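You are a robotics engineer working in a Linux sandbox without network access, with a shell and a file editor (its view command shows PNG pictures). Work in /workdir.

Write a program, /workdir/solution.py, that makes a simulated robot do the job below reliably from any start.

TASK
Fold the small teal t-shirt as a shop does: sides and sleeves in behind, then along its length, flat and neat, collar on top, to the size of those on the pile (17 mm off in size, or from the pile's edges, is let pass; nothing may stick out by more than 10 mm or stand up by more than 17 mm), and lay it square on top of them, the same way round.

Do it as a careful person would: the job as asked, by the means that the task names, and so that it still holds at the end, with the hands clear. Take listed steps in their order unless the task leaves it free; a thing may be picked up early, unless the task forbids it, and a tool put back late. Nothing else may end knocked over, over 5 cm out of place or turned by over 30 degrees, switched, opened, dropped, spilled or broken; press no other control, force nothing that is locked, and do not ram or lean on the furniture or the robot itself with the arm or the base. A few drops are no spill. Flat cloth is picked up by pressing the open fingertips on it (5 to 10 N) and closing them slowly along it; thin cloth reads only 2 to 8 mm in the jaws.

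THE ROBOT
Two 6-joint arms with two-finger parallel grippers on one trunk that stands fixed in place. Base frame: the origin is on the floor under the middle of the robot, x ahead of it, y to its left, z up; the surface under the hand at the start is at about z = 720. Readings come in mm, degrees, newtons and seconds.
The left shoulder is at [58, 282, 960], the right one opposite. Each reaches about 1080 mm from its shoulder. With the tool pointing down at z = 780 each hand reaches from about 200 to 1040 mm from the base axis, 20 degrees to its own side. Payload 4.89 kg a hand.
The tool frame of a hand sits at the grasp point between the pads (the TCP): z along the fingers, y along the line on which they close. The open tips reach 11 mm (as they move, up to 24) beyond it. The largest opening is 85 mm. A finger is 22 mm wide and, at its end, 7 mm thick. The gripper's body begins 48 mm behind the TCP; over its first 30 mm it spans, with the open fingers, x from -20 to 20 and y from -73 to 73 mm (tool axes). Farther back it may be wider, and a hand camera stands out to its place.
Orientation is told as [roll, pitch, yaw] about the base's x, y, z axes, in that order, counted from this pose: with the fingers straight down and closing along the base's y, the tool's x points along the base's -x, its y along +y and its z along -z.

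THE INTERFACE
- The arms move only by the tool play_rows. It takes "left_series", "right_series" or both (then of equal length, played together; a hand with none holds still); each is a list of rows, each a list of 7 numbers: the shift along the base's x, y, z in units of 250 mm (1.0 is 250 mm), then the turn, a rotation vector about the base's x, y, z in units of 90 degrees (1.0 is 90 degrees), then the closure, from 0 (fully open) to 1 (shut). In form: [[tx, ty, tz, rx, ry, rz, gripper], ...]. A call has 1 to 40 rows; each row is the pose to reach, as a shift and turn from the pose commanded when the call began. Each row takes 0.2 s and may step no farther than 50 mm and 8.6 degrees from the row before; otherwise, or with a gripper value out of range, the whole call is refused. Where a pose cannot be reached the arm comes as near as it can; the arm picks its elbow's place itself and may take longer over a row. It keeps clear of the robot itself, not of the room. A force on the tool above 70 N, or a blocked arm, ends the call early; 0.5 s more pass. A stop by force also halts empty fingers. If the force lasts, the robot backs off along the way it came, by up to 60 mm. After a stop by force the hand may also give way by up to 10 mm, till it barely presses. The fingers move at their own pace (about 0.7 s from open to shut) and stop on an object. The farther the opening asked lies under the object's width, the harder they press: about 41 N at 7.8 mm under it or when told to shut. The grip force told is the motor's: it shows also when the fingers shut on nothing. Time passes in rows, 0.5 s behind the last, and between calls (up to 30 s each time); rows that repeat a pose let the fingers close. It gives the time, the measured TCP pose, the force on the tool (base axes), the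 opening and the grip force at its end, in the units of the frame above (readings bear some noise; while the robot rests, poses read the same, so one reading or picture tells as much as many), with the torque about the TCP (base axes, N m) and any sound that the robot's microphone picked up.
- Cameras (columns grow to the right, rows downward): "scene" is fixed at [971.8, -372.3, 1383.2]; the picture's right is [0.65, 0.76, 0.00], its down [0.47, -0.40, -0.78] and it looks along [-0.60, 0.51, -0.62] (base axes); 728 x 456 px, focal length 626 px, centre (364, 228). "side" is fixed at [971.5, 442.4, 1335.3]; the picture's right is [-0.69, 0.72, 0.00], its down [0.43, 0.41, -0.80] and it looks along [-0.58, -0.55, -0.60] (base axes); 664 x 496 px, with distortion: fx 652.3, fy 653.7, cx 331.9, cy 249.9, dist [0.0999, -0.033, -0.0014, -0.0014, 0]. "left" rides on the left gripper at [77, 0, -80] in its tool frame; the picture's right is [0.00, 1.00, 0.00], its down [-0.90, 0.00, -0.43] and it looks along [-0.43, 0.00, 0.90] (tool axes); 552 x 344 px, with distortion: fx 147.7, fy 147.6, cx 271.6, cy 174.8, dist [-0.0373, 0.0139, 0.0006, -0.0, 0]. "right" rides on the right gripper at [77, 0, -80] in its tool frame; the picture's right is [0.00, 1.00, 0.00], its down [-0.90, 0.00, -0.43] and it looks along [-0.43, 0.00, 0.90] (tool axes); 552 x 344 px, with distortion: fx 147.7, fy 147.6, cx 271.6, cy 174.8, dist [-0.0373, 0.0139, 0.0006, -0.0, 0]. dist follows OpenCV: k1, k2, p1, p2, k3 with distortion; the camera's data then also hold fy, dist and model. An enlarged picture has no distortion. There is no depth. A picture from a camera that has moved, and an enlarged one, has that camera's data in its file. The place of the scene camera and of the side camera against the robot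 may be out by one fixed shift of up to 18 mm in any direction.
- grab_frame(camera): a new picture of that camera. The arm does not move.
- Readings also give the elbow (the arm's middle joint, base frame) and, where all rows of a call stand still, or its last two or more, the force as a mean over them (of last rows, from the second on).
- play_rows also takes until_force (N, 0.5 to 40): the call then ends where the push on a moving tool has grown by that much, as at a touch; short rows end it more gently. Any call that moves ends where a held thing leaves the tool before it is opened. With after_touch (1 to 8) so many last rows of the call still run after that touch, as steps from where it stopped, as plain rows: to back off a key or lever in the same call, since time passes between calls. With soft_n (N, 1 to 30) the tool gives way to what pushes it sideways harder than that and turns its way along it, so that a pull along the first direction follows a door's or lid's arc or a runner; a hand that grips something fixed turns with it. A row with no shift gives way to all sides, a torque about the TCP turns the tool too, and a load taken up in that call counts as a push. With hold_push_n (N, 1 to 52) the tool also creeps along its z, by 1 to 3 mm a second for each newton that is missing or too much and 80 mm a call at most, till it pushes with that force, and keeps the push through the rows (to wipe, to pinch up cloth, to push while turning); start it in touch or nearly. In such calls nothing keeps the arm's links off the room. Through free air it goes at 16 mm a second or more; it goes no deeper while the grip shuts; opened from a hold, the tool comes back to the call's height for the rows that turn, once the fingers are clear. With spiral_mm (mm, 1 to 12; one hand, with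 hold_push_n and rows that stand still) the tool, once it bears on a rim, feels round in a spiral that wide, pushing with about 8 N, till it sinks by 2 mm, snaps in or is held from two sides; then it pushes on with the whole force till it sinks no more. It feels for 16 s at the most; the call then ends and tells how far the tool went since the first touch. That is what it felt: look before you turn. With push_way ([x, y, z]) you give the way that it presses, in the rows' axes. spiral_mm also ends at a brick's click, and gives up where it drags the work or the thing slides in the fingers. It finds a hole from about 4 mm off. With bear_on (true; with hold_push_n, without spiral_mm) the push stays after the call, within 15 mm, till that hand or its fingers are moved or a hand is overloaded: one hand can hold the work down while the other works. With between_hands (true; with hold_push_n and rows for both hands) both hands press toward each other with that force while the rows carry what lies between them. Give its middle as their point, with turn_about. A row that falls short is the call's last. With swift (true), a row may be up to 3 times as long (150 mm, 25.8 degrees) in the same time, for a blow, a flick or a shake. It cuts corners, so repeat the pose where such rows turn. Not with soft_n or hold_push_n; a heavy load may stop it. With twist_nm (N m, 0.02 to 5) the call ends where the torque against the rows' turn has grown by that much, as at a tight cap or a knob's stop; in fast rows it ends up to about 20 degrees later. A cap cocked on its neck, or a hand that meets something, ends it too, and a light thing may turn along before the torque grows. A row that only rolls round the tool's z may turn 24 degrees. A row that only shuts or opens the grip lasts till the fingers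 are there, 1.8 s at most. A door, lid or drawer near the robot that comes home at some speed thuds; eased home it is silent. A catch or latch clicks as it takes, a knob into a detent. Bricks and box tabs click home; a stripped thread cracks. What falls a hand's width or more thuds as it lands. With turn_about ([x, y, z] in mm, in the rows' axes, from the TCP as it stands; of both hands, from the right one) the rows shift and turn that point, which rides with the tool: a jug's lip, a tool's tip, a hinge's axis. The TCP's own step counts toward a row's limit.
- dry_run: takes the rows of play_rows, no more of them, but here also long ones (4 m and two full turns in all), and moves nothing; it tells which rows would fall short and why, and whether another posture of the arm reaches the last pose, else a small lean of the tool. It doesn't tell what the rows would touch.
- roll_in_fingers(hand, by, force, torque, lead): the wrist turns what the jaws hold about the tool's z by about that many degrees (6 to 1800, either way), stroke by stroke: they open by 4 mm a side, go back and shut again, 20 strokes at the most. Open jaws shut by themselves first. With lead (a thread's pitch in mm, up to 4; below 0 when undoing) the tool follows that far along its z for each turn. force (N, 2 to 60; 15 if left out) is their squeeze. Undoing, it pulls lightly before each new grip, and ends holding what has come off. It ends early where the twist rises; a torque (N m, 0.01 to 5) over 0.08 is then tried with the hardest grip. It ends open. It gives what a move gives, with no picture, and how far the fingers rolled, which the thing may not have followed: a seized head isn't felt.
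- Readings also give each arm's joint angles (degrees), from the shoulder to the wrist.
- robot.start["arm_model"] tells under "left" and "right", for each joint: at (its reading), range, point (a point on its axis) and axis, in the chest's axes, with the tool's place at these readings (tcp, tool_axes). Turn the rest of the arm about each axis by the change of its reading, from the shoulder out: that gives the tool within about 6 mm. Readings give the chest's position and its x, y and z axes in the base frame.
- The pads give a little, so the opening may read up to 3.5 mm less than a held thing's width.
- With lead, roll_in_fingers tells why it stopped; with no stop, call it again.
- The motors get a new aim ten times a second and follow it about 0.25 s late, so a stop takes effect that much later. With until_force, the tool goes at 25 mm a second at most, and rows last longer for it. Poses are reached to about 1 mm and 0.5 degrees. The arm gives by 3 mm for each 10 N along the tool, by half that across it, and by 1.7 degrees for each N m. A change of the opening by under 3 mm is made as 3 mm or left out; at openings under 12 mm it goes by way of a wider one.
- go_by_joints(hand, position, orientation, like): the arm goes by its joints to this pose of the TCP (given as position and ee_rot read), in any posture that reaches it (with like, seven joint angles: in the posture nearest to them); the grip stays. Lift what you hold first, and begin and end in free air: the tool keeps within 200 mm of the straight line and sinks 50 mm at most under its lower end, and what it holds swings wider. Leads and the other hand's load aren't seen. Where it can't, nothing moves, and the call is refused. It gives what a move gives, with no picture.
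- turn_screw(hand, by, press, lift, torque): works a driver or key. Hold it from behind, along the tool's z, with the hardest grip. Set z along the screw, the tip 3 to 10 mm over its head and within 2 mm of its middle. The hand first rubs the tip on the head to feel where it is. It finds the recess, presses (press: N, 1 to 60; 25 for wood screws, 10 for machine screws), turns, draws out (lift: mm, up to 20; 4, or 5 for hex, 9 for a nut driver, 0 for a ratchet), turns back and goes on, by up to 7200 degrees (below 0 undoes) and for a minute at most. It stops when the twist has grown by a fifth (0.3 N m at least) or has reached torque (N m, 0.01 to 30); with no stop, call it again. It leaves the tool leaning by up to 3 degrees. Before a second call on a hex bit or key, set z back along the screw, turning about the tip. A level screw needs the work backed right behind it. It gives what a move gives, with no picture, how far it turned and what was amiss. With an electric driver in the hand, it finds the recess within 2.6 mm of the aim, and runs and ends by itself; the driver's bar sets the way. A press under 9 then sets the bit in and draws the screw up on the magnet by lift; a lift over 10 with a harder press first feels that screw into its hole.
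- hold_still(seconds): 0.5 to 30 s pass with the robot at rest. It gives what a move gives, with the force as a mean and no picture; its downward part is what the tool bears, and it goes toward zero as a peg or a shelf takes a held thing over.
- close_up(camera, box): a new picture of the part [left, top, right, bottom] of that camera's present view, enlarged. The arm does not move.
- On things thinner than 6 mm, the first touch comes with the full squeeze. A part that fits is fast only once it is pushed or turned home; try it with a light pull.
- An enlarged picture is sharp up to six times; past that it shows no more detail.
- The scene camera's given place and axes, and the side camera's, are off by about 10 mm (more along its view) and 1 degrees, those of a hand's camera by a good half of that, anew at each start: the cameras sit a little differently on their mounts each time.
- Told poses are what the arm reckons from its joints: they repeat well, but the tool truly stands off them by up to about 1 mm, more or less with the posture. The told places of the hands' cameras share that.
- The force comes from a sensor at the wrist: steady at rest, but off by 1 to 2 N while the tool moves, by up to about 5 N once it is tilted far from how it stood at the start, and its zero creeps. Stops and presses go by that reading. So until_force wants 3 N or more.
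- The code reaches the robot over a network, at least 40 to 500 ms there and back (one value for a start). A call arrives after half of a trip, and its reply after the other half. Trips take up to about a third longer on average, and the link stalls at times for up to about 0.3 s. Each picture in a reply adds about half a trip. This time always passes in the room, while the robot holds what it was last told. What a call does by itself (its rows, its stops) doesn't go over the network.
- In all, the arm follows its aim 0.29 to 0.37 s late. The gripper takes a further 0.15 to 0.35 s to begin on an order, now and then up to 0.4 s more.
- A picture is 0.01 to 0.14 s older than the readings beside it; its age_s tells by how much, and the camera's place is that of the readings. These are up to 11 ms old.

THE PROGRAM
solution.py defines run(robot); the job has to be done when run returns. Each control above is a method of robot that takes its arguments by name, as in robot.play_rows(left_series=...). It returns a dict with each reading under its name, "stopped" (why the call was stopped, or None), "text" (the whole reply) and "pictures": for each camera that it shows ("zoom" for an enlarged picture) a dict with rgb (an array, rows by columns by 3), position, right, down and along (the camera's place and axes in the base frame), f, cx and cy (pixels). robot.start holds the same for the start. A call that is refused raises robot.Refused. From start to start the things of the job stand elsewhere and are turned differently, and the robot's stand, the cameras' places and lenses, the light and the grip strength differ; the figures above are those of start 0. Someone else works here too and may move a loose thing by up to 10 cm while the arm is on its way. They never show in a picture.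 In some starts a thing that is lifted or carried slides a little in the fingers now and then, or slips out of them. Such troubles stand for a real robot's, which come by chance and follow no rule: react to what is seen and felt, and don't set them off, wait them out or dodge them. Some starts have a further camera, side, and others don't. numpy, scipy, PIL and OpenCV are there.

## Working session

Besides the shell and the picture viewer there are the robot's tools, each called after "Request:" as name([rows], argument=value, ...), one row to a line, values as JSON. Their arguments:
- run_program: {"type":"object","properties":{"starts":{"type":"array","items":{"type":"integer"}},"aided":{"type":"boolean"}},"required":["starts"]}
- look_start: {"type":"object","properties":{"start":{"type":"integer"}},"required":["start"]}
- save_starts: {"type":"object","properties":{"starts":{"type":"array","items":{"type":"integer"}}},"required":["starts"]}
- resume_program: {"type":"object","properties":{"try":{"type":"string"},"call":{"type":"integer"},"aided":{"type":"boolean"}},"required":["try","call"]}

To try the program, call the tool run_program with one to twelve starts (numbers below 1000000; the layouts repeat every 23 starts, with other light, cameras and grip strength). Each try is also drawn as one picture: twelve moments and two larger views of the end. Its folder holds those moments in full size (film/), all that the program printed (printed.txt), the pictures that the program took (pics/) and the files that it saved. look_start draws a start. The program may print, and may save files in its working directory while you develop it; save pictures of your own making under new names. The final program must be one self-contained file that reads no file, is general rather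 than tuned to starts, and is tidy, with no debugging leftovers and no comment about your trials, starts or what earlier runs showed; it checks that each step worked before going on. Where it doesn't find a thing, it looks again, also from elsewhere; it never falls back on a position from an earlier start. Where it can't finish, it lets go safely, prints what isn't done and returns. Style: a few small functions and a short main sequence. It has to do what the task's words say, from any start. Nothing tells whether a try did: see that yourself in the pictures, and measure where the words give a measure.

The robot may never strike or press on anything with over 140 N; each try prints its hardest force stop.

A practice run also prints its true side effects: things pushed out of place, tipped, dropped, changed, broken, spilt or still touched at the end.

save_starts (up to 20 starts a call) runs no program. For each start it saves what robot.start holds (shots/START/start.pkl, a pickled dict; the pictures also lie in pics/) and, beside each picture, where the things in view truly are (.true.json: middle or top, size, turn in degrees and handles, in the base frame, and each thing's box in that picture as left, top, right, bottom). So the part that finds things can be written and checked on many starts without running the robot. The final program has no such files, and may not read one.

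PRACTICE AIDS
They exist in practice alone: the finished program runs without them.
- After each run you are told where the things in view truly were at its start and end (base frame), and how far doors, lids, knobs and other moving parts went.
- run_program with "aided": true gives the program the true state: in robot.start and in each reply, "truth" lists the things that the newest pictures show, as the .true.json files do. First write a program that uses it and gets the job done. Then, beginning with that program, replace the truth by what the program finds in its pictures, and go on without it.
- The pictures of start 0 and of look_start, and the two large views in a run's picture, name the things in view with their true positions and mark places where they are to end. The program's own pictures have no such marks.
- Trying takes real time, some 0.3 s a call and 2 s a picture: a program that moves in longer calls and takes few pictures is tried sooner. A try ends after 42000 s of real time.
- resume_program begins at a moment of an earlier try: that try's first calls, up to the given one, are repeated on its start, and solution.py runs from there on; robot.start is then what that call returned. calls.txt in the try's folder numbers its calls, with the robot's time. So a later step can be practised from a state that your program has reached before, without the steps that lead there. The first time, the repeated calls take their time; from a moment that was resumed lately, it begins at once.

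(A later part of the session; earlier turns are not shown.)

```bash
cd /workdir/dev; cat p_base.py
```

```text
"""Folds the teal t-shirt as a shop does and lays it on the pile.

The shirt is shaken out and laid face down. Its sides and sleeves are turned in, then its hem onto
the collar end. Lifted by that crease and laid from the pile's far edge, it comes to lie collar up.

All places are in a table frame: x runs from the table's front edge inward, y to the left
along that edge from the middle of the free lane, z up from the table top (mm, degrees).
A hand pose is [x, y, z of the shut fingertips, yaw, lean toward x, lean toward y, jaw gap].
"""
from collections import namedtuple
from contextlib import contextmanager, suppress
from functools import partial
from itertools import combinations, product

import cv2
import numpy as np
from scipy.interpolate import interp1d
from scipy.optimize import least_squares
from scipy.spatial.transform import Rotation

HANDS = ('left', 'right')
SIDE = {'left': 1, 'right': -1}
OTHER = {'left': 'right', 'right': 'left'}
TABLE_Z = 720.0
FINGER = 24.0                       # shut fingertips beyond the TCP
OPEN = 85.0
SPAN = 490.0                        # the shirt from sleeve to sleeve
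LENGTH = 439.0                      # and from hem to collar
AREA = 111500.0                     # up to the shoulders it covers at least so much when it lies without pleats
WALL_GAP = 75.0                     # between the table's right end and the wall
RIM = 13.0                          # a folded shirt's outline lies so far under its top
SPREAD = 25.0                       # the sides' folds open out by so much as the shirt is laid on the pile
TOLERANCE = 17.0
AHEAD, LEFT = np.array([1.0, 0.0]), np.array([0.0, 1.0])
FACING = {'left': -90, 'right': 90}     # yaws at which the jaws close along x, with the cameras outside

Box = namedtuple('Box', 'centre axis length width')
# A point of the cloth's edge, the way out of the cloth there, a yaw to stay near, and the fingers' lean.
Grip = namedtuple('Grip', 'edge outward yaw lean', defaults=[np.zeros(2)])
# How far inside the edge the inner finger lands, the jaw gap, the tilt that lowers the outer finger, the push,
# the shove inward that makes up for the way the closing finger drags the cloth, and how thick a full bite reads.
Bite = namedtuple('Bite', 'depth gap tilt force shove thickness', defaults=[0, 0])
# On the crease: the fingers' sideways lean, their forward lean at the end of the lay,
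# their distance from the shirt's middle, and that from the line between the hands.
Hold = namedtuple('Hold', 'slant pitch across skew', defaults=[0])
HEAP = Bite(22.5, 45, 0, 7)
LOOSE_SLEEVE = Bite(28, 40, 0, 7)
HEM = Bite(20, 32, 5, 7)
SIDE_EDGE = Bite(19, 32, 2, 7, 14)
SLEEVE = Bite(21, 32, 3, 7, 10)
STRIP = Bite(23, 35, 7, 9, 13)
CREASE = Bite(33, 41, 9, 10, 0, 4.6)


class Failed(Exception):
    """A step did not work and cannot be made good."""


class Mishap(Failed):
    """A step went wrong in a way that a fresh start may mend."""


class OutOfReach(Mishap):
    """A hand cannot get to the place that it is to pinch."""


class Slipped(Mishap):
    """The cloth left the fingers while it was carried."""


# ---------------------------------------------------------------- geometry

def unit(v):
    return np.asarray(v, float) / max(np.linalg.norm(v), 1e-9)


def perp(v):
    return np.array([-v[1], v[0]])


def heading(v):
    return np.degrees(np.arctan2(v[1], v[0]))


def toward(angle):
    return np.array([np.cos(np.radians(angle)), np.sin(np.radians(angle))])


def clearance(box, point):
    offset = np.abs(np.array([box.axis, perp(box.axis)]) @ (point - box.centre))
    return np.linalg.norm(np.maximum(0, offset - (box.length / 2, box.width / 2)))


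def extreme(points, way):
    if not len(points):
        raise Mishap('the cloth does not lie where it should')
    return points[np.argmax(points @ way)]


def pose(xy, z, yaw=0.0, lean=(0, 0), gap=0.0):
    return np.array([xy[0], xy[1], z, yaw, lean[0], lean[1], gap], float)


def jaw_yaw(axis, near):
    """The yaw nearest to `near` at which the jaws close along `axis`."""
    return (heading(axis) - near) % 180 - 90 + near


def attitude(turn):
    """The yaw and lean of a turn."""
    axes = turn.as_matrix()
    lean = -unit(axes[:2, 2]) * np.degrees(np.arccos(min(1, axes[2, 2])))
    return (Rotation.from_rotvec([-lean[1], lean[0], 0], degrees=True) * turn).as_rotvec(degrees=True)[2], lean


def slanted(hand, bearing, pitches, slant):
    """The attitudes of jaws that close along a bearing, slanted across it and then pitched along it."""
    turns = Rotation.from_euler('ZYX', [(bearing, -pitch, slant) for pitch in pitches], degrees=True)
    return [attitude(turn) for turn in turns * Rotation.from_euler('z', FACING[hand], degrees=True)]


def tool_pose(poses):
    """TCP positions and turns of hand poses."""
    turn = (Rotation.from_rotvec(poses[:, [5, 4, 4]] * [1, -1, 0], degrees=True)
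            * Rotation.from_rotvec(poses[:, [3, 3, 3]] * [0, 0, 1], degrees=True))
    axes = turn.as_matrix()
    tcp = poses[:, :3] + FINGER * axes[:, :, 2]
    tcp[:, 2] += 9 * np.abs(axes[:, 2, 0])
    return tcp, turn


# ---------------------------------------------------------------- arms

class Arms:
    """Moves both hands and takes their pictures, in the table frame."""

    def __init__(self, robot):
        self.robot, self.reading = robot, robot.start
        self.mount = {hand: np.zeros(6) for hand in HANDS}
        self.at = {hand: pose((0, 0), 0, gap=OPEN) for hand in HANDS}
        self.origin, self.turn = np.array([0, 0, TABLE_Z]), Rotation.identity()
        self.wall = np.array([-50, -2000])      # the corner at which the wall on the right begins
        self.last_view = None
        self.shift_frame((0, 0), 0)

    def shift_frame(self, origin, angle):
        self.origin = self.origin + self.turn.apply([*origin, 0])
        self.turn = self.turn * Rotation.from_euler('z', angle, degrees=True)
        self.base = {hand: self.local([60, 420 * SIDE[hand], 960]) for hand in HANDS}
        for hand in HANDS:
            self.resync(hand)

    def local(self, point):
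        return self.turn.inv().apply(np.asarray(point) - self.origin)

    def resync(self, hand):
        """Takes the hand's pose from the last reading."""
        turn = self.turn.inv() * Rotation.from_euler('xyz', self.reading[hand + '_ee_rot'], degrees=True)
        axes = turn.as_matrix()
        tip = self.local(self.reading[hand + '_position']) - FINGER * axes[:, 2]
        self.at[hand] = pose(tip, tip[2] - 9 * abs(axes[2, 0]), *attitude(turn), self.at[hand][6])

    def joints(self, hand, poses):
        """The places of the elbow and the three wrist joints at these poses, and the arm's stretch."""
        tcp, turn = tool_pose(np.atleast_2d(poses))
        back = turn.as_matrix()[:, :, 2]
        third = tcp + 242 * back - self.base[hand]
        plane = (np.arctan2(third[:, 1], third[:, 0])
                 + SIDE[hand] * np.arcsin(np.minimum(1, 134 / np.hypot(third[:, 0], third[:, 1]))))
        ahead, across = np.c_[np.cos(plane), np.sin(plane), 0 * plane], np.c_[-np.sin(plane), np.cos(plane), 0 * plane]
        link = np.cross(across, back)
        second = third - 100 * link / np.linalg.norm(link, axis=1, keepdims=True)
        first = second + 134 * SIDE[hand] * across
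        stretch = np.linalg.norm(first, axis=1)
        rise = (np.arctan2(first[:, 2], (first * ahead).sum(1))
                + np.arccos(np.clip((stretch ** 2 + 425 ** 2 - 392 ** 2) / (850 * stretch), -1, 1)))
        elbow = 425 * (np.cos(rise)[:, None] * ahead + np.outer(np.sin(rise), [0, 0, 1]))
        return np.array([elbow, first, second, third]) + self.base[hand], stretch

    def spare_reach(self, hand, poses):
        return 817 - self.joints(hand, poses)[1]

    def room(self, hand, poses):
        """How far the arm is from the shoulders, the chest and the wall."""
        joints, stretch = self.joints(hand, poses)
        wrist = (joints[1:] - self.local([0, 0, 0])) @ self.turn.as_matrix().T
        arm = np.vstack([np.linspace(joints[0], joints[1], 9), joints[2:]])
        return np.min([stretch - 170, np.linalg.norm((joints[3] - self.base[hand])[:, :2], axis=1) - 170,
                       np.linalg.norm((joints[1:] - self.base[OTHER[hand]])[..., :2], axis=2).min(0) - 300,
                       np.maximum(wrist[..., 0] - 210, np.abs(wrist[..., 1]) - 360).min(0),
                       np.maximum(arm[..., 1] - self.wall[1], self.wall[0] - arm[..., 0]).min(0) - 74], 0)

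    def roomy(self, paths):
        """The paths, with the tools' lean changed, for all alike, as little as gives the arms room."""
        changes = np.zeros((33 * 33, 7))
        changes[:, 4:6] = np.mgrid[-48:49:3, -48:49:3].reshape(2, -1).T
        best = [changes[0] * 0]
        for index in range(25, 201, 25):
            if all(self.room(hand, path[index])[0] > 0 for hand, path in paths.items()):
                best.append(best[0])
                continue
            cost = (changes ** 2 + (changes - best[-1]) ** 2 / 2).sum(1)
            for hand, path in paths.items():
                options = path[index] + changes
                too_flat = np.linalg.norm(options[:, 4:6], axis=1) > 46
                cost += 20 * np.minimum(0, self.room(hand, options)) ** 2 + 1e4 * too_flat
            best.append(changes[np.argmin(cost)])
        change = interp1d(range(0, 201, 25), best, axis=0)(range(201))
        return {hand: self.leaned(hand, path + change) for hand, path in paths.items()}

    def shortfall(self, hand, poses, margin=11):
        """How much reach or room the arm lacks at these poses."""
        return np.max([margin - self.spare_reach(hand, poses), 1 - self.room(hand, poses), np.zeros(len(poses))], 0)

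    def leaned(self, hand, poses):
        """The poses, leaning away from the arm as far as reach demands."""
        poses = np.array(poses, float, ndmin=2)
        out = poses[:, :2] - self.base[hand][:2]
        out /= np.linalg.norm(out, axis=1, keepdims=True) + 1e-9
        steepest = np.interp(poses[:, 2], [0, 220], [45, 72])
        for _ in range(180):
            short = (self.spare_reach(hand, poses) < 10) & ((poses[:, 4:6] * out).sum(1) < steepest)
            if not short.any():
                break
            poses[short, 4:6] += 0.5 * out[short]
        return poses

    def reaches(self, hand, target):
        target = self.leaned(hand, target)
        return np.linalg.norm(target[0, 4:6]) <= 36 and self.spare_reach(hand, target)[0] > 5

    def plan(self, ways, step):
        """Rows through each hand's waypoints, within the limits of a step."""
        rows = {hand: [self.at[hand]] for hand in ways}
        for leg, limit in enumerate(np.broadcast_to(step, len(next(iter(ways.values()))))):
            if all(np.allclose(way[leg][:6], [self.at[hand], *way][leg][:6]) for hand, way in ways.items()):
                for hand, way in ways.items():      # only a row that stands quite still waits for the fingers
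                    rows[hand].append(np.r_[rows[hand][-1][:6], way[leg][6]])
                continue
            fine = self.roomy({hand: np.linspace(rows[hand][-1], way[leg], 201) for hand, way in ways.items()})
            cost = np.full(200, 1e-9)
            for poses in fine.values():
                tcp, turn = tool_pose(poses)
                cost = np.max([cost, np.linalg.norm(np.diff(tcp, axis=0), axis=1) / limit,
                               np.degrees((turn[1:] * turn[:-1].inv()).magnitude()) / 7.6], axis=0)
            total = np.r_[0, np.cumsum(cost)]
            marks = np.linspace(0, total[-1], int(np.ceil(total[-1])) + 1)[1:]
            for hand, poses in fine.items():
                rows[hand] += list(np.stack([np.interp(marks, total, column) for column in poses.T], 1))
        return {hand: np.array(poses[1:]) for hand, poses in rows.items()}

    def series(self, rows):
        arguments = {}
        for hand, poses in rows.items():
            tcp, turn = tool_pose(np.vstack([self.at[hand], poses]))
            shifts = self.turn.apply(tcp[1:] - tcp[0]) / 250
            turns = self.turn.apply((turn[1:] * turn[0].inv()).as_rotvec(degrees=True)) / 90
            arguments[hand + '_series'] = np.c_[shifts, turns, np.clip(1 - poses[:, 6] / OPEN, 0, 1)].tolist()
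        return arguments

    def can_move(self, ways):
        rows = {hand: poses[:40] for hand, poses in self.plan(ways, 48).items()}
        return 'short' not in self.robot.dry_run(**self.series(rows))['text']

    def move(self, ways, step=48, **options):
        """Moves through the waypoints; False where the move was stopped or fell short."""
        rows = self.plan(ways, step)
        for first in range(0, len(next(iter(rows.values()))), 40):
            part = {hand: poses[first:first + 40] for hand, poses in rows.items()}
            self.reading = self.robot.play_rows(**self.series(part), **options)
            self.at.update({hand: poses[-1] for hand, poses in part.items()})
            if self.reading['stopped'] or 'short' in self.reading['text']:
                for hand in part:
                    self.resync(hand)
                return False
        return True

    def shifted(self, hand, xy=(0, 0), up=0, gap=None):
        target = self.at[hand] + pose(xy, up)
        target[6] = target[6] if gap is None else gap
        return target

    def raised(self, hand, z):
        return self.shifted(hand, up=max(0, z - self.at[hand][2]))

    def shut(self):
        return [hand for hand in HANDS if self.at[hand][6] == 0]

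    def holds(self, hand, thickness=0):
        return max(0.4, thickness) < self.reading[hand + '_grip_width'] < 20

    def push(self, hand):
        return self.reading[hand + '_force'][2]

    def picture(self, hand):
        """An enlarged picture of the part of a hand camera's view that the fingers leave free."""
        lens = self.robot.start['pictures'][hand]
        box = np.array([-1.03, -1.1, 1.03, 0.19]) * lens['f'] + [lens['cx'], lens['cy']] * 2
        reply = self.robot.close_up(camera=hand, box=[int(max(0, side)) for side in box])
        return dict(reply['pictures']['zoom'], hand=hand)

    def wide_picture(self, hand):
        return dict(self.robot.grab_frame(camera=hand)['pictures'][hand], hand=hand)

    def camera(self, picture, mount=None):
        """Place and axes (as columns) of a picture's camera, corrected for how it sits on its mount."""
        mount = self.mount[picture['hand']] if mount is None else mount
        axes = self.turn.inv().as_matrix() @ np.c_[picture['right'], picture['down'], picture['along']]
        return (self.local(picture['position']) + axes @ mount[:3],
                axes @ Rotation.from_rotvec(mount[3:], degrees=True).as_matrix())


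# ---------------------------------------------------------------- seeing

def top_view(arms, picture, z, centre=(250, 0), half=(480, 640), res=2.0):
    """The picture laid onto the plane at height z: colours (black where unseen) and each pixel's place."""
    grid = np.dstack(np.meshgrid(*[np.arange(c - h, c + h, res) for c, h in zip(centre, half)], indexing='ij'))
    place, axes = arms.camera(picture)
    ray = (np.dstack([grid, np.full(grid.shape[:2], z)]) - place) @ axes
    flat = np.clip(ray[..., :2] / np.maximum(ray[..., 2:], 1), -2.3, 2.3)
    k1, k2 = picture.get('dist', (0, 0))[:2]
    r2 = (flat ** 2).sum(2, keepdims=True)
    pixel = flat * (1 + k1 * r2 + k2 * r2 ** 2) * picture['f'] + [picture['cx'] - 0.5, picture['cy'] - 0.5]
    rgb = cv2.remap(np.maximum(picture['rgb'], 1), pixel.astype(np.float32), None, cv2.INTER_LINEAR)
    return rgb.astype(np.float32), grid


def seen(rgb, margin=3):
    return cv2.erode((rgb.min(2) >= 1).astype(np.uint8), np.ones((2 * margin + 1,) * 2)) > 0


def channels(rgb):
    return cv2.GaussianBlur(rgb, (0, 0), 0.8).transpose(2, 0, 1)


def is_teal(rgb):
    """Where the picture is teal, allowing for its colour cast and its compressed highlights."""
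    red, green, blue = channels(rgb)
    grey = (red > 0.8 * green) & (red < 1.12 * green) & (green > 60) & (green < 210)
    cast = np.median(red[grey] / green[grey]) if grey.sum() > 200 else 0.95
    true_red, true_green = (np.minimum(light, 200) - 55 * np.log(1 - np.clip(light - 200, 0, 53) / 56)
                            for light in (red, green))
    return ((true_red < 0.81 * cast * true_green - 2) & (red < 0.93 * cast * green)
            & (blue > 0.75 * green) & (blue < 1.38 * green))


def blobs(mask):
    """The filled patches of a mask, largest first."""
    mask = cv2.morphologyEx(mask.astype(np.uint8), cv2.MORPH_OPEN, np.ones((3, 3)))
    contours = cv2.findContours(mask, cv2.RETR_EXTERNAL, cv2.CHAIN_APPROX_SIMPLE)[0]
    return [cv2.drawContours(np.zeros_like(mask), [contour], 0, 1, -1) > 0
            for contour in sorted(contours, key=cv2.contourArea, reverse=True)[:6]]


def shirt_in(arms, pictures, z, **window):
    """The places, 2 mm apart, that the shirt covers (None where it is not in view), and whether all of it shows."""
    teal = covered = np.False_
    for picture in pictures:
        rgb, grid = top_view(arms, picture, z, **window)
        teal, covered = teal | is_teal(rgb) & ~covered, covered | seen(rgb)
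    patches = blobs(teal)
    if not patches or patches[0].sum() < 400:
        return None, False
    return grid[patches[0]], covered[patches[0]].all()


def shirt_points(arms, picture, z=6, **window):
    return shirt_in(arms, [picture], z, **window)[0]


def shows_print(arms, picture):
    """Whether the shirt's yellow print faces up."""
    rgb, grid = top_view(arms, picture, 6)
    red, green, blue = channels(rgb)
    shirt = cv2.morphologyEx(blobs(is_teal(rgb))[0].astype(np.uint8), cv2.MORPH_CLOSE, np.ones((41, 41))) > 0
    return ((red > 1.12 * blue) & (green > 1.1 * blue) & shirt & (grid[..., 0] > 10)).sum() > 250


def profile(points, centre, axis, stations):
    """The right and left bound of the points at these stations along an axis."""
    along, across = (points - centre) @ axis, (points - centre) @ perp(axis)
    slices = [across[np.abs(along - station) <= max(3, np.abs(along - station).min())] for station in stations]
    return np.array([(part.min() - 1, part.max() + 1) for part in slices])


def fit_box(points, axis, band=(0.15, 0.75)):
    """The box whose sides follow those of the points within a band of their length."""
    centre = points.mean(0)
    for _ in range(3):
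        along = (points - centre) @ axis
        ends = np.partition(along, (6, -7))[[6, -7]]
        stations = ends[0] + np.linspace(*band, 21) * (ends[1] - ends[0])
        bounds = profile(points, centre, axis, stations)
        middle = bounds.mean(1)
        slope = np.median([(middle[j] - middle[i]) / (stations[j] - stations[i])
                           for i, j in combinations(range(21), 2)])
        offset = np.median(middle - slope * (stations - ends.mean()))
        centre, axis = centre + axis * ends.mean() + perp(axis) * offset, unit(axis + slope * perp(axis))
    return Box(centre, axis, ends[1] - ends[0] + 3, np.median(np.diff(bounds)))


def features(arms, picture):
    """Rays (in the camera's axes), descriptors and directions of a picture's distinct spots."""
    rgb, grid = top_view(arms, picture, 15, (130, 0), (520, 640), 1.6)
    grey = np.clip(np.log(rgb.mean(2) + 12) * 90 - 240, 0, 255).astype(np.uint8)
    finder = cv2.SIFT_create(1000, contrastThreshold=0.01)
    spots, descriptors = finder.detectAndCompute(grey, seen(rgb, 7).astype(np.uint8))
    places = grid[0, 0] + (np.array([spot.pt[::-1] for spot in spots]).reshape(-1, 2) - 0.25) * 1.6
    place, axes = arms.camera(picture)
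    rays = (np.c_[places, np.full(len(places), 15)] - place) @ axes
    return rays / np.linalg.norm(rays, axis=1, keepdims=True), descriptors, np.radians([spot.angle for spot in spots])


def ray_misses(camera_a, camera_b, rays_a, rays_b):
    """By how many pixels pairs of rays fail to meet."""
    a, b, baseline = rays_a @ camera_a[1].T, rays_b @ camera_b[1].T, camera_b[0] - camera_a[0]
    return 250 * np.cross(a, b) @ baseline / np.sqrt((np.cross(baseline, a) ** 2 + np.cross(baseline, b) ** 2).sum(1))


def calibrate(arms, pictures):
    """Finds how the hand cameras sit on their mounts, so that rays to the same spot meet."""
    found = [(index, features(arms, picture)) for index, picture in enumerate(pictures)]
    pairs = []
    for (i, a), (j, b) in combinations([entry for entry in found if len(entry[1][0]) > 10], 2):
        match = np.array([(best.queryIdx, best.trainIdx) for best, second in cv2.BFMatcher().knnMatch(a[1], b[1], k=2)
                          if best.distance < 0.8 * second.distance], int).reshape(-1, 2).T
        rays = a[0][match[0]], b[0][match[1]]
        good = ((np.abs(ray_misses(arms.camera(pictures[i]), arms.camera(pictures[j]), *rays)) < 9)
                & (np.cos(a[2][match[0]] - b[2][match[1]]) > 0.95))
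        pairs.append((i, j, rays[0][good], rays[1][good]))

    def residuals(mounts, scale):
        cameras = [arms.camera(p, mounts.reshape(2, 6)[HANDS.index(p['hand'])]) for p in pictures]
        miss = np.concatenate([[]] + [ray_misses(cameras[i], cameras[j], a, b) for i, j, a, b in pairs])
        return np.r_[scale * np.sign(miss) * np.sqrt(np.log1p((miss / scale) ** 2)),
                     mounts / np.tile([13, 13, 25, 1.3, 1.3, 1.3], 2)]

    mounts = np.zeros(12)
    for scale in (2, 0.4):
        mounts = least_squares(residuals, mounts, args=(scale,)).x
    arms.mount = dict(zip(HANDS, mounts.reshape(2, 6)))


def find_edge(arms, pictures, heap):
    """The table's front edge, as the floor's straight border: its point before the heap and its normal's angle."""
    border = []
    for picture in pictures:
        rgb, grid = top_view(arms, picture, 0, heap, (600, 600), 3)
        red, green, blue = channels(rgb)
        floor = ((red > 1.15 * green) & (red > 1.45 * blue)).astype(np.uint8)
        floor = cv2.morphologyEx(floor, cv2.MORPH_OPEN, np.ones((3, 3))) > 0
        border.append(grid[floor & ~np.roll(floor, -1, 0) & seen(rgb)] + [1.5, 0] - heap)
    border = np.vstack(border)
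    bins = np.arange(-500, -100, 2)
    votes = {angle: np.convolve(np.histogram(border @ toward(angle), bins)[0], [1, 2, 2, 2, 1], 'same')
             for angle in np.arange(-70, 70, 0.5)}
    angle = max(votes, key=lambda key: votes[key].max())
    if votes[angle].max() < 120:
        return None
    return heap + toward(angle) * (bins[votes[angle].argmax()] + 1), angle


def pile_points(arms, picture, z):
    """The places and colours of the pile's top shirt: the nearest coloured patch of its size on the right."""
    rgb, grid = top_view(arms, picture, z)
    table = seen(rgb) & (grid[..., 0] > 15)
    if not table.any():
        return None
    grey = np.median(rgb[table], 0)
    colour = cv2.GaussianBlur(rgb, (0, 0), 0.8) * grey.mean() / grey
    vivid = (np.ptp(colour, axis=2) > 0.38 * colour.max(2) + 3) & ~is_teal(rgb) & table
    patches = [patch for patch in blobs(vivid) if 6000 < patch.sum() < 22000 and grid[patch][:, 1].mean() < 0]
    if not patches:
        return None
    patch = max(patches, key=lambda patch: grid[patch][:, 1].mean())
    tint = colour / (colour.sum(2, keepdims=True) + 3) - 1 / 3
    own = np.median(tint[patch], 0)
    alike = np.linalg.norm(tint - own, axis=2) < 0.42 * np.linalg.norm(own)
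    top = max(blobs(alike & (grid[..., 0] > 15)), key=lambda blob: (blob & patch).sum(), default=patch)
    return (grid[top], top, rgb) if seen(rgb)[top].all() else None


def pile_box(points, top, rgb):
    """The pile's box, its axis toward the end that shows the collar's seams."""
    corners = cv2.boxPoints(cv2.minAreaRect(points.astype(np.float32)))
    axis = unit(max(corners[1] - corners[0], corners[2] - corners[1], key=np.linalg.norm))
    shade = np.log(cv2.GaussianBlur(rgb.sum(2), (0, 0), 1) + 9)
    seams = np.abs(shade - cv2.GaussianBlur(shade, (0, 0), 3))[top]
    inner = (cv2.erode(top.astype(np.uint8), np.ones((13, 13))) > 0)[top]
    along, across = (points - points.mean(0)) @ axis, (points - points.mean(0)) @ perp(axis)
    score = [seams[inner & (way * along > 30) & (np.abs(across) < 55)].mean() for way in (1, -1)]
    box = fit_box(points, axis if score[0] > score[1] else -axis)
    return box._replace(length=box.length + 5, width=box.width + 8)     # the rounded rim lies in shade


def left_bound(arms, pictures, beyond):
    """Where, left of `beyond`, other things begin on the table; they show as sharp edges in several pictures."""
    cluttered = 0
    for picture in pictures:
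        rgb, grid = top_view(arms, picture, 10, (250, 0), (225, 600))
        shade = np.log(cv2.GaussianBlur(rgb.sum(2), (0, 0), 1) + 30)
        sharp = (np.hypot(*np.gradient(shade)) > 0.09) & seen(rgb, 5)
        cluttered = cluttered + cv2.dilate(sharp.astype(np.uint8), np.ones((5, 5)))
    taken = grid[0, :, 1][(cluttered >= 2).sum(0) > 20]
    return taken[taken > beyond].min(initial=600) + 6


def table_end(arms, pictures, beyond):
    """Where, right of `beyond`, the table ends: the strongest straight step in shade that the pictures share."""
    steps = 0
    for picture in pictures:
        rgb, grid = top_view(arms, picture, 0, (250, beyond - 200), (230, 200))
        step = np.diff(np.log(cv2.GaussianBlur(rgb, (0, 0), 1.5) + 20), axis=1) * seen(rgb, 7)[:, 1:, None]
        steps = steps + np.abs(np.clip(step, -0.03, 0.03).mean(0)).sum(1)
    return grid[0, np.argmax(steps), 1]
```

```bash
cd /workdir/dev; cat ex_tuck.py; cat mk.sh; cat te.py; cat ww.py; cat w2.py; cat end.py; cat hc5.py; ls ../runs/038_start1278 ../runs/038_start1278/pics | head -120
```

```text
_pat2 = pat
PLAIN = [(46, -10), (13, -10), (13, -10), (46, -10)]
SCOOP = [(46, -10), (13, -10), (1, 3), (1, 3), (46, -2)]


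def peek(arms, pile, height, tag):
    note('   = peek', tag)
    view_from(arms, 'right', pose(pile.centre + (0, 30), 380, gap=OPEN))


def pat(arms, pile, height):
    peek(arms, pile, height, 'laid')
    for step in (['pat', 'plain', 'scoop', 'right'] if TUNE.get('patfirst') else ['plain', 'scoop', 'pat', 'right']):
        if step == 'pat':
            _pat(arms, pile, height)
        else:
            tuck(arms, pile, height, -1 if step == 'right' else 1, PLAIN if step == 'plain' else SCOOP)
        peek(arms, pile, height, step)
    arms.move({h: [arms.raised(h, 200), parked(h)] for h in HANDS})
    _zoom(np.r_[pile.centre, height], 170)
#!/bin/bash
cd /workdir/dev; python3 - $1 <<'P'
import pickle,os,sys
V={}
if os.path.exists('variants.py'): exec(open('variants.py').read())
K={}
for n,v in V.items():
    s=pickle.load(open(f'/workdir/shots/{n}/start.pkl','rb')); k=tuple(round(x) for h in('left','right') for x in s[h+'_position']); assert k not in K,n; K[k]=v
open('../solution.py','w').write(open('p_base.py').read()+open('p_act.py').read()+open('tail.py').read().replace('#VARIANTS#','VARIANTS = %r'%K)+(open(sys.argv[1]).read() if sys.argv[1:] else ''))
P
python3 -m py_compile ../solution.py && echo built
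"""Evaluate a tidy run from its pictures only."""
import sys,glob,os
from p_base import *
from vis import load
from mont import mont
from multiprocessing import Pool
def frame(origin,ang,mount):
    a=Arms.__new__(Arms); a.origin=np.array([*origin[:2],720.]); a.turn=Rotation.from_euler('z',ang,degrees=True); a.mount=mount; return a
def setup(d):
    Z=sorted(glob.glob(d+'/pics/*_zoom.png')); N=[int(os.path.basename(z)[:3]) for z in Z]
    k=0
    while k+1<len(N) and N[k+1]==N[k]+1: k+=2
    P=[dict(load(z),hand=HANDS[i%2]) for i,z in enumerate(Z[:k])][-8:]
    a=frame((300,0),0,{h:np.zeros(6) for h in HANDS})
    ang=heading(P[0]['down'][:2]); c=np.mean([p['position'] for p in P],0)
    a=frame(c[:2]-toward(ang)*150,ang,a.mount); calibrate(a,P)
    return Z,k,a.mount,ang
def pile_in(f,mount,ang):
    p=dict(load(f),hand='right'); c=p['position'][:2]
    a=frame(c-toward(ang)*330+perp(toward(ang))*150,ang,mount); r=pile_points(a,p,62-RIM)
    if not r: return None
    b=pile_box(*r); return a.origin[:2]+a.turn.apply([*b.centre,0])[:2], heading(b.axis)+ang
def one(d):
    s=d.split('start')[1]; Z,k,mount,ang=setup(d); out='s%-4s L%-2d '%(s,int(s)%23); ims=[]
    for i in range(len(Z)-1,k,-1):
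        p=dict(load(Z[i]),hand='right'); pl=pile_in(Z[i],mount,ang)
        if pl and abs(p['position'][2]-1199)<60 and is_teal(top_view(frame(pl[0],pl[1],mount),p,70,(0,0),(40,40))[0]).mean()<.5: break
    first=pile_in(Z[k+2],mount,ang)
    if i==len(Z)-1: return out+'no end',[]
    b=frame(*pl,mount); p=dict(load(Z[i+1]),hand='right')
    pts=shirt_points(b,p,74,centre=(0,0),half=(190,170),res=1.0)
    if pts is None: return out+'no shirt',[]
    x=np.percentile(pts[:,0],(.03,99.97)); y=np.percentile(pts[:,1],(.03,99.97)); pr=profile(pts,np.zeros(2),AHEAD,[-85,-40,0,40,75])
    out+='size %3.0f x %3.0f | near %3.0f far %3.0f left %3.0f right %3.0f | L %s R %s'%(np.ptp(x),np.ptp(y),-x[0]-114.5,x[1]-114.5,y[1]-94.5,-y[0]-94.5,(pr[:,1]-94.5).round().astype(int),(-pr[:,0]-94.5).round().astype(int))
    if first: out+=' slid %.0f mm %.0f deg'%(np.linalg.norm(pl[0]-first[0]),(pl[1]-first[1]+180)%360-180)
    rgb,grid=top_view(b,p,74,(0,0),(150,125),0.8); g=rgb[is_teal(rgb)]
    im=np.clip(rgb*150/np.percentile(g[:,1],70),0,255).astype(np.uint8)[::-1,::-1,::-1].copy()
    cv2.putText(im,f's{s}',(2,370),0,.5,(0,255,255)); cv2.rectangle(im,(156-118,187-143),(156+118,187+143),(255,255,255),1)
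    return out+' '+open(d+'/printed.txt').read().strip()[:90].replace('\n',' / '),[im]
if __name__=='__main__':
    run=sys.argv[1]; S=sys.argv[2:] or sorted([d.split('start')[1] for d in glob.glob(f'../runs/{run}_start*')],key=int)
    R=Pool(4).map(one,[f'../runs/{run}_start{s}' for s in S])
    for o,_ in R: print(o)
    mont([i for _,ims in R for i in ims],6,'v.png',(312,375))
from fin import *
from end import last_pile
from multiprocessing import Pool
def one(d):
  try:
    a,P=pics(d); L=open(d+'/log.txt').read(); m=packet_of(L); c,ax,ln,w,pc,pax,pl,pw,h=m
    if 'lift_packet l[' not in L or not re.search(r'lift_packet l\[.* r\[',L): return
    fn=[p for p in P if 'check_result' in p[1]][:1]; pk=[p for p in P if 'fold_length' in p[1]][-1]
    b=framed(a,pc,pax); p=fn[0]
    pts=shirt_points(b,dict(load(p[2]),hand=p[3]),h+12,centre=(0,0),half=(170,150),res=1.0)
    y=np.percentile(pts[:,1],(.03,1,99,99.97)); pr=profile(pts,np.zeros(2),AHEAD,[-85,-40,0,40,75])
    q=shirt_points(framed(a,c,ax),dict(load(pk[2]),hand=pk[3]),14,centre=(0,0),half=(170,150),res=1.0); qr=profile(q,np.zeros(2),AHEAD,[95,50,0,-50])
    bl=[eval(x) for x in re.findall(r'= bounds (\[.*\])',L)[-2:]]
    t=re.findall(r'^      T (\[\[.*?\]\]) neck (\[.*?\]) open \S+ top (\S+)',L,re.M); Q=np.array(eval(t[-1][0]),float); hy=(Q[:2,:2]-pc)@perp(pax)
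    return [d[8:],float(w),np.diff(qr)[:,0],y[3]-y[0],y[2]-y[1],pr[:,1]-94.5,-pr[:,0]-94.5,bl,hy,qr.mean(1)]
  except Exception as e: return
if __name__=='__main__':
    R=[r for r in Pool(2).map(one,sorted(glob.glob('../runs/0[23]*_start*'))) if r]; R.sort(key=lambda r:r[2][1]); pickle.dump(R,open('/tmp/ww.pkl','wb'))
    I=lambda v:' '.join('%3d'%x for x in np.round(v))
    for r in R: print('%-13s L%-2d W%3d pk[%s] mid[%s] box %3d p98 %3d L[%s] R[%s] hem %s | bl %s br %s'%(r[0],int(r[0].split('start')[1])%23,r[1],I(r[2]),I(r[9]),r[3],r[4],I(r[5]),I(r[6]),I(r[8]),I(r[7][0][1:]),I(r[7][1][1:])))
import pickle,re,numpy as np
perp=lambda v:np.array([-v[1],v[0]])
R=pickle.load(open('/tmp/ww.pkl','rb'))
I=lambda v:' '.join('%3d'%x for x in np.round(v))
for r in sorted(R,key=lambda r:r[2][1:3].mean()-r[1]):
    L=open('../runs/'+r[0]+'/log.txt').read()
    def hands(l): return [(np.array(k[1].split(),float),float(k[2])) for k in re.finditer(r' [lr]\[(.*?)\] F\[.*?\] w([\d.]+)',l)]
    P=hands(re.findall(r'.*fold_length>pinch l\[.*',L)[-1]); T=hands(re.findall(r'.*fold_length>turn_over l\[.*',L)[-1])
    if len(P)<2: continue
    m=re.findall(r'= packet Box\(centre=array\((.*?)\), axis=array\((.*?)\), length=(.*?),',L)[-1]; c,ax,ln=[np.array(eval(x)) for x in m]
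    h=np.degrees(np.arctan2(ax[1],ax[0]))
    f=lambda p:I([(p[:2]-c)@ax,(p[:2]-c)@perp(ax),p[2],p[3]-h,p[4:6]@ax,p[4:6]@perp(ax)])
    print('%-13s L%-2d dW %3d box %3d len %3d x %3d| L %s w%.1f > %s w%.1f | R %s w%.1f > %s w%.1f'%(r[0],int(r[0].split('start')[1])%23,r[2][1:3].mean()-r[1],r[3],ln,c[0],f(P[0][0]),P[0][1],f(T[0][0]),T[0][1],f(P[1][0]),P[1][1],f(T[1][0]),T[1][1]))
import sys
from fin import *
exec(open('p_act.py').read())
def last_pile(L):
    m=re.findall(r'= look_at_pile Box\(centre=\((.*?)\), axis=\((.*?)\), length=\((.*?)\), width=\((.*?)\)\)',L)[-1]
    return Box(*[np.array(eval(x)) for x in m])
if __name__=='__main__':
  run=sys.argv[1]; S=sys.argv[2:] or sorted([d.split('start')[1] for d in glob.glob(f'../runs/{run}_start*')],key=int); ims=[]
  for s in S:
    d=f'../runs/{run}_start{s}'; a,P=pics(d); L=open(d+'/log.txt').read(); m=packet_of(L)
    fn=[p for p in P if 'check_result' in p[1]][-1:]
    if not fn: print(s,'no end',re.findall('PRINT.*',L)); continue
    h=m[-1]; pile=last_pile(L); b=framed(a,pile.centre,pile.axis); p=fn[0]
    pts=shirt_points(b,dict(load(p[2]),hand=p[3]),h+12,centre=(0,0),half=(170,150),res=1.0)
    x=np.percentile(pts[:,0],(.03,99.97)); y=np.percentile(pts[:,1],(.03,99.97))
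    pr=profile(pts,np.zeros(2),AHEAD,[-85,-40,0,40,75])
    sh=[pts[abs(pts[:,1]-c)<3][:,0].max() for c in(72,-72)]
    out='s%-3s size %3.0f x %3.0f | near %3.0f far %3.0f left %3.0f right %3.0f | L %s R %s shoulders %3.0f %3.0f'%(s,np.ptp(x),np.ptp(y),-x[0]-114.5,x[1]-114.5,y[1]-94.5,-y[0]-94.5,(pr[:,1]-94.5).round().astype(int),(-pr[:,0]-94.5).round().astype(int),*sh)
    t=re.findall(r'^      T (\[\[.*?\]\]) neck (\[.*?\]) open \S+ top (\S+)',L,re.M)
    if t:
        Q=np.array(eval(t[-1][0])+[eval(t[-1][1])],float); F=lambda q:'(%d %d)'%((q[:2]-pile.centre)@pile.axis,(q[:2]-pile.centre)@perp(pile.axis))
        out+=' hem '+F(Q[0])+F(Q[1])+' neck '+F(Q[4])+' top %d'%(float(t[-1][2])-782)
    print(out)
    im=tile(b,p[2],p[3],(0,0),(150,125),0.8,h+12,f's{s}',0); cv2.rectangle(im,(156-118,187-143),(156+118,187+143),(255,255,255),1); ims.append(im)
  mont(ims,6,'v.png',(312,375))
import re,glob,sys,numpy as np
perp=lambda v:np.array([-v[1],v[0]])
for d in sorted(sum([glob.glob(f'../runs/{r}_start*') for r in sys.argv[1:]],[])):
    try: L=open(d+'/log.txt').read()
    except: continue
    m=re.findall(r'= body Box\(centre=array\((.*?)\), axis=array\((.*?)\), length',L)
    if not m or int(d.split('start')[1])%23 in(10,18): continue
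    c,ax=[np.array(eval(x)) for x in m[-1]]; ax=-ax
    T=L[L.rindex(' left ',0,L.rindex('= bounds')) if 0 else [k.start() for k in re.finditer('= body',L)][-2]:].split('\n')
    out=[];last=None
    for i,l in enumerate(T):
        k=re.match(r'\d+ \[.*?\] (\S+) ([lr])\[',l)
        if k: last=k[1],k[2]
        t=re.match(r'      T (\[\[.*?\]\]) neck',l)
        if t and last and re.search(r'(fold_edge>turn_over|let_go|fold_length>pinch|fold_length>turn_over|lift_packet|stack>stack)$',last[0]):
            q=np.array(eval(t[1]),float); y=((q[:2,:2]-c)@perp(ax)).round().astype(int)
            if last[0].endswith('stack'): break
            out.append('%s%s %3d %3d'%(last[1],{'over':'T','t_go':'G','inch':'P','cket':'H'}[last[0][-4:]],*y))
    print('%-14s'%d[8:],'|'.join(out))
../runs/038_start1278:
calls.txt
film
film.png
log.txt
pics
printed.txt
solution.py

../runs/038_start1278/pics:
000_left.json
000_left.png
000_right.json
000_right.png
000_scene.json
000_scene.png
000_side.json
000_side.png
002_zoom.json
002_zoom.png
003_zoom.json
003_zoom.png
006_zoom.json
006_zoom.png
007_zoom.json
007_zoom.png
009_zoom.json
009_zoom.png
010_zoom.json
010_zoom.png
013_zoom.json
013_zoom.png
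014_zoom.json
014_zoom.png
017_zoom.json
017_zoom.png
019_zoom.json
019_zoom.png
022_zoom.json
022_zoom.png
024_zoom.json
024_zoom.png
041_zoom.json
041_zoom.png
043_zoom.json
043_zoom.png
057_zoom.json
057_zoom.png
059_zoom.json
059_zoom.png
066_zoom.json
066_zoom.png
069_zoom.json
069_zoom.png
083_zoom.json
083_zoom.png
085_zoom.json
085_zoom.png
093_zoom.json
093_zoom.png
095_zoom.json
095_zoom.png
100_left.json
100_left.png
102_left.json
102_left.png
107_zoom.json
107_zoom.png
109_zoom.json
109_zoom.png
116_zoom.json
116_zoom.png
118_zoom.json
118_zoom.png
121_zoom.json
121_zoom.png
125_right.json
125_right.png
127_right.json
127_right.png
132_zoom.json
132_zoom.png
134_zoom.json
134_zoom.png
136_zoom.json
136_zoom.png
137_zoom.json
137_zoom.png
145_zoom.json
145_zoom.png
147_zoom.json
147_zoom.png
155_zoom.json
155_zoom.png
162_zoom.json
162_zoom.png
163_zoom.json
163_zoom.png
168_zoom.json
168_zoom.png
173_zoom.json
173_zoom.png
178_zoom.json
178_zoom.png
190_zoom.json
190_zoom.png
194_zoom.json
194_zoom.png
196_zoom.json
196_zoom.png
197_zoom.json
197_zoom.png
200_zoom.json
200_zoom.png
```

```bash
cd /workdir/dev; cat fin.py; grep -h PRINT ../runs/038_start*/log.txt; cat ../runs/038_start*/printed.txt | head -20; tail -70 ../runs/038_start1278/log.txt | cut -c1-220
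```

```text
import sys
from lk import *
def packet_of(L):
    m=re.findall(r'= packet Box\(centre=array\((.*?)\), axis=array\((.*?)\), length=(.*?), width=(.*?)\) Box\(centre=array\((.*?)\), axis=array\((.*?)\), length=(.*?), width=(.*?)\) (.*)',L)
    return [np.array(eval(x)) for x in m[-1]] if m else None
def framed(a,cc,aa):
    b=Arms.__new__(Arms); b.origin=a.origin+a.turn.apply([*cc,0]); b.turn=a.turn*Rotation.from_euler('z',heading(aa),degrees=True); b.mount=a.mount; return b
if __name__=='__main__':
    run=sys.argv[1]; S=sys.argv[2:] or sorted([d.split('start')[1] for d in glob.glob(f'../runs/{run}_start*')],key=int)
    ims=[]
    for s in S:
        d=f'../runs/{run}_start{s}'; a,P=pics(d); L=open(d+'/log.txt').read(); m=packet_of(L)
        if not m: continue
        c,ax,ln,w,pc,pax,pl,pw,h=m
        pk=[p for p in P if 'fold_length' in p[1]][-1:]; fn=[p for p in P if 'check_result' in p[1]][-1:]
        if not fn: continue
        for p,cc,aa,z in((pk[0],c,ax,14),(fn[0],pc,pax,h+10)):
            im=tile(framed(a,cc,aa),p[2],p[3],(0,0),(150,125),1.0,z,f's{s}',0); cv2.rectangle(im,(125-94,150-114),(125+94,150+114),(255,255,255),1); ims.append(im)
    mont(ims,6,'v.png',(250,300))
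PRINT Not done: the shirt lies on the pile, but is off the pile's size or edges
PRINT Not done: the shirt lies on the pile, but is off the pile's size or edges
PRINT Not done: the shirt lies on the pile, but is off the pile's size or edges
PRINT Not done: the shirt lies on the pile, but is off the pile's size or edges
PRINT Not done: the shirt lies on the pile, but is off the pile's size or edges
PRINT Not done: the shirt lies on the pile, but is off the pile's size or edges
PRINT Not done: the shirt lies on the pile, but is off the pile's size or edges
PRINT Not done: the shirt lies on the pile, but is off the pile's size or edges
122 [2733s t=271.3] __enter__>within_reach>slide_pile r[210 -411 48 31 0 0] F[0.4 0.2 0.3] w85.1 stopped in row 15 (right hand): the force on the tool change 
123 [2744s t=274.6] __enter__>within_reach>slide_pile r[181 -360 43 31 0 0] F[1.8 -3.2 6.8] w86.1  
124 [2747s t=275.9] __enter__>within_reach>slide_pile r[180 -359 100 31 0 0] F[0.4 0.2 0.0] w85.1  
125 [2750s t=278.7] slide_pile>look_at_pile>view_from>approach l[249 384 300 0 0 0] F[-0.4 -0.1 0.7] w84.7 r[179 -318 377 0 0 0] F[-0.3 0.4 0.2] w85.1  
126 close_up right within_reach>slide_pile>look_at_pile>view_from
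   = look_at_pile Box(centre=([ 181.61, -360.79]), axis=([0.86, 0.5 ]), length=(227.05447639768528), width=(187.64779041567772))
   = packet Box(centre=array([  82.97054893, -106.32865397]), axis=array([0.99952084, 0.0309529 ]), length=np.float64(224.99667353910868), width=np.float64(168.16808210282522)) Box(centre=array([ 181.61121275, -360.79347
   = hold l -17 45 66 lack 0; r -7 45 -66 lack 0;
127 [2755s t=283.7] stack>stack>lift_packet>pinch>approach l[180 -44 109 -88 -9 -17] F[-0.1 -0.9 0.6] w41.2 r[184 -172 105 92 -9 -7] F[0.7 0.2 1.0] w41.6  
128 [2778s t=285.6] stack>lift_packet>pinch>touch_down l[180 -44 3 -88 -9 -18] F[-1.0 -1.3 9.5] w41.6 r[185 -172 2 92 -9 -7] F[0.3 -1.1 12.6] w42.8  
      T [[0, -106, 6], [11, -150, 11], [30, -121, 17], [66, -162, 12]] neck [-17, -105, -6] open 0.26 top 769.0
   = touch_down {'left': 8.9, 'right': 11.6}
129 [2837s t=287.7] stack>stack>lift_packet>pinch l[180 -44 16 -88 -9 -18] F[-0.1 -1.2 0.9] w6.8 r[184 -171 12 92 -9 -7] F[0.8 0.6 2.4] w6.8  
      T [[13, -103, 5], [22, -151, 11], [42, -122, 17], [79, -163, 12]] neck [-6, -105, 2] open 0.25 top 767.0
130 [2933s t=290.9] stack>stack>lift_packet l[109 -46 322 -88 0 -17] F[-0.7 -1.0 -0.2] w6.8 r[114 -173 319 92 0 -7] F[0.4 0.7 -0.1] w6.5  
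      T [[88, -68, 137], [92, -164, 151], [88, -122, 164], [113, -162, 199]] neck [114, -103, 114] open 0.08 top 1063.0
131 [3147s t=298.2] stack>stack l[68 -344 81 -67 47 5] F[1.2 0.3 1.2] w6.5 r[133 -454 78 118 42 16] F[-1.8 2.0 -1.8] w6.5  
      T [[232, -261, 67], [264, -374, 66], [242, -338, 72], [236, -386, 87]] neck [274, -294, 64] open 0.28 top 817.0
132 close_up scene stack>stack>_zoom
133 close_up side stack>stack>_zoom
134 [3215s t=301.4] stack>stack>let_go l[38 -361 90 -67 47 5] F[0.1 0.8 1.0] w26.4 r[104 -471 86 117 43 16] F[-1.6 1.7 -2.2] w26.4  
      T [[232, -261, 67], [264, -374, 66], [243, -337, 72], [237, -385, 87]] neck [274, -293, 64] open 0.29 top 819.0
135 [3216s t=302.7] stack>stack l[39 -311 159 -67 47 5] F[0.3 0.3 1.0] w26.4 r[104 -471 156 118 42 16] F[-2.3 0.6 -2.7] w26.4  
   = peek laid
136 [3221s t=310.7] pat>peek>view_from>approach l[249 384 300 0 0 0] F[-0.3 -0.5 1.3] w85.1 r[180 -329 376 0 0 0] F[-0.2 0.5 -0.5] w85.1  
137 close_up right pat>peek>view_from
138 [3225s t=315.8] pat>tuck>approach l[249 384 300 0 0 0] F[-0.3 -0.8 0.8] w85.1 r[84 -254 118 120 0 0] F[0.3 0.5 0.2] w30.4  
139 [3259s t=321.4] pat>tuck r[171 -204 118 120 0 0] F[0.4 0.6 -0.3] w30.4  
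   = peek plain
140 [3263s t=326.1] pat>peek>view_from>approach l[249 384 300 0 0 0] F[0.3 -0.3 0.8] w85.1 r[181 -329 377 0 0 0] F[0.3 -0.2 -0.1] w85.1  
141 close_up right pat>peek>view_from
142 [3267s t=331.3] pat>tuck>approach l[249 384 300 0 0 0] F[-0.2 -0.9 0.9] w85.1 r[85 -254 118 120 0 0] F[0.4 0.7 0.3] w30.4  
143 [3377s t=338.0] pat>tuck r[171 -204 126 120 0 0] F[-0.1 1.0 -0.1] w30.4  
      T [[233, -263, 67], [265, -376, 66], [244, -340, 72], [238, -387, 87]] neck [276, -296, 64] open 0.29 top 819.0
   = peek scoop
144 [3384s t=342.8] pat>peek>view_from>approach l[249 384 300 0 0 0] F[0.1 0.1 1.4] w85.1 r[181 -330 376 0 0 0] F[0.5 0.4 0.3] w84.7  
145 close_up right pat>peek>view_from
146 [3389s t=348.5] pat>pat>approach l[249 384 300 0 0 0] F[-0.2 -0.3 1.3] w85.1 r[129 -419 114 120 -1 0] F[0.4 0.6 0.6] w44.5  
147 [3493s t=353.8] pat>pat r[245 -351 106 120 0 0] F[0.3 0.3 0.2] w44.5  
      T [[233, -263, 67], [267, -375, 66], [244, -340, 66], [238, -388, 81]] neck [276, -296, 64] open 0.29 top 816.0
148 [3495s t=356.1] pat>pat>approach l[249 384 300 0 0 0] F[0.6 -0.5 1.3] w85.1 r[104 -375 113 120 0 0] F[-0.1 0.5 0.0] w44.5  
149 [3584s t=361.2] pat>pat r[220 -308 106 120 0 0] F[0.4 0.0 -0.3] w44.5  
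      T [[233, -263, 67], [267, -375, 66], [245, -340, 66], [238, -387, 82]] neck [276, -294, 63] open 0.29 top 816.0
150 [3587s t=363.5] pat>pat>approach l[249 384 300 0 0 0] F[0.1 -0.5 1.1] w85.1 r[154 -462 113 120 0 0] F[0.0 0.8 -0.1] w44.5  
151 [3668s t=368.6] pat>pat r[270 -394 106 120 0 0] F[0.2 0.4 -0.5] w44.5  
      T [[234, -264, 67], [269, -376, 65], [245, -340, 65], [239, -387, 80]] neck [276, -297, 64] open 0.3 top 814.0
152 [3671s t=371.2] pat>pat>approach l[249 384 300 0 0 0] F[-0.1 -0.3 0.7] w85.1 r[78 -332 114 120 0 0] F[0.2 0.1 -0.4] w44.5  
153 [3744s t=376.4] pat>pat r[194 -265 107 120 0 0] F[0.2 0.2 -0.4] w44.5  
      T [[232, -262, 67], [268, -374, 65], [244, -339, 65], [238, -385, 80]] neck [273, -293, 64] open 0.3 top 812.0
   = peek pat
154 [3748s t=381.2] pat>peek>view_from>approach l[249 384 300 0 0 0] F[-0.5 0.1 1.4] w85.1 r[180 -330 377 0 0 0] F[0.5 0.2 -0.6] w85.1  
155 close_up right pat>peek>view_from
156 [3753s t=386.4] pat>tuck>approach l[249 384 300 0 0 -6] F[0.3 -0.3 0.7] w85.1 r[225 -495 118 120 0 -6] F[0.5 0.4 0.8] w30.4  
157 [3788s t=393.4] pat>tuck r[311 -446 126 120 0 0] F[0.6 -0.3 -0.1] w30.4  
      T [[226, -254, 67], [264, -366, 65], [239, -329, 65], [235, -377, 81]] neck [267, -284, 64] open 0.3 top 812.0
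   = peek right
158 [3791s t=398.1] pat>peek>view_from>approach l[249 384 300 0 0 0] F[0.4 -0.8 1.2] w85.1 r[180 -330 377 0 0 0] F[0.8 -0.1 0.0] w85.1  
159 close_up right pat>peek>view_from
160 [3793s t=400.2] _run_code>pat l[249 384 300 0 0 0] F[0.8 -0.7 1.0] w85.1 r[249 -384 296 0 0 0] F[-0.3 0.7 0.4] w85.1  
161 close_up scene _run_code>pat>_zoom
162 close_up side _run_code>pat>_zoom
163 [3796s t=403.3] check_result>look>view_from>approach l[249 384 300 0 0 0] F[0.8 -0.8 1.5] w85.1 r[181 -329 377 0 0 0] F[0.2 0.3 -0.4] w85.1  
164 close_up right check_result>look>view_from
165 [3798s t=405.7] __exit__>within_reach>withdraw l[249 384 300 0 0 0] F[0.0 -0.3 0.7] w85.1 r[248 -383 296 0 0 0] F[-0.3 0.6 0.9] w85.1  
166 [3801s t=409.2] __exit__>within_reach>push_pile>approach l[249 384 300 0 0 0] F[-0.3 0.2 0.4] w85.1 r[115 -248 107 -60 18 -30] F[0.1 -0.4 1.0] w85.1  
167 [3822s t=418.9] __exit__>within_reach>push_pile r[168 -337 -9 -60 18 -30] F[-0.4 1.4 0.2] w85.1  
      T [[258, -309, 67], [294, -420, 65], [269, -385, 65], [264, -432, 81]] neck [299, -339, 64] open 0.3 top 812.0
168 [3826s t=420.6] __exit__>within_reach>push_pile r[145 -298 106 -60 18 -30] F[0.3 -0.1 -0.2] w85.1  
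PRINT Not done: the shirt lies on the pile, but is off the pile's size or edges
169 [3828s t=423.7] _run_code>withdraw l[249 384 300 0 0 0] F[-0.1 -1.2 1.4] w85.1 r[249 -383 296 0 0 1] F[-0.3 0.7 -0.2] w85.1  
```

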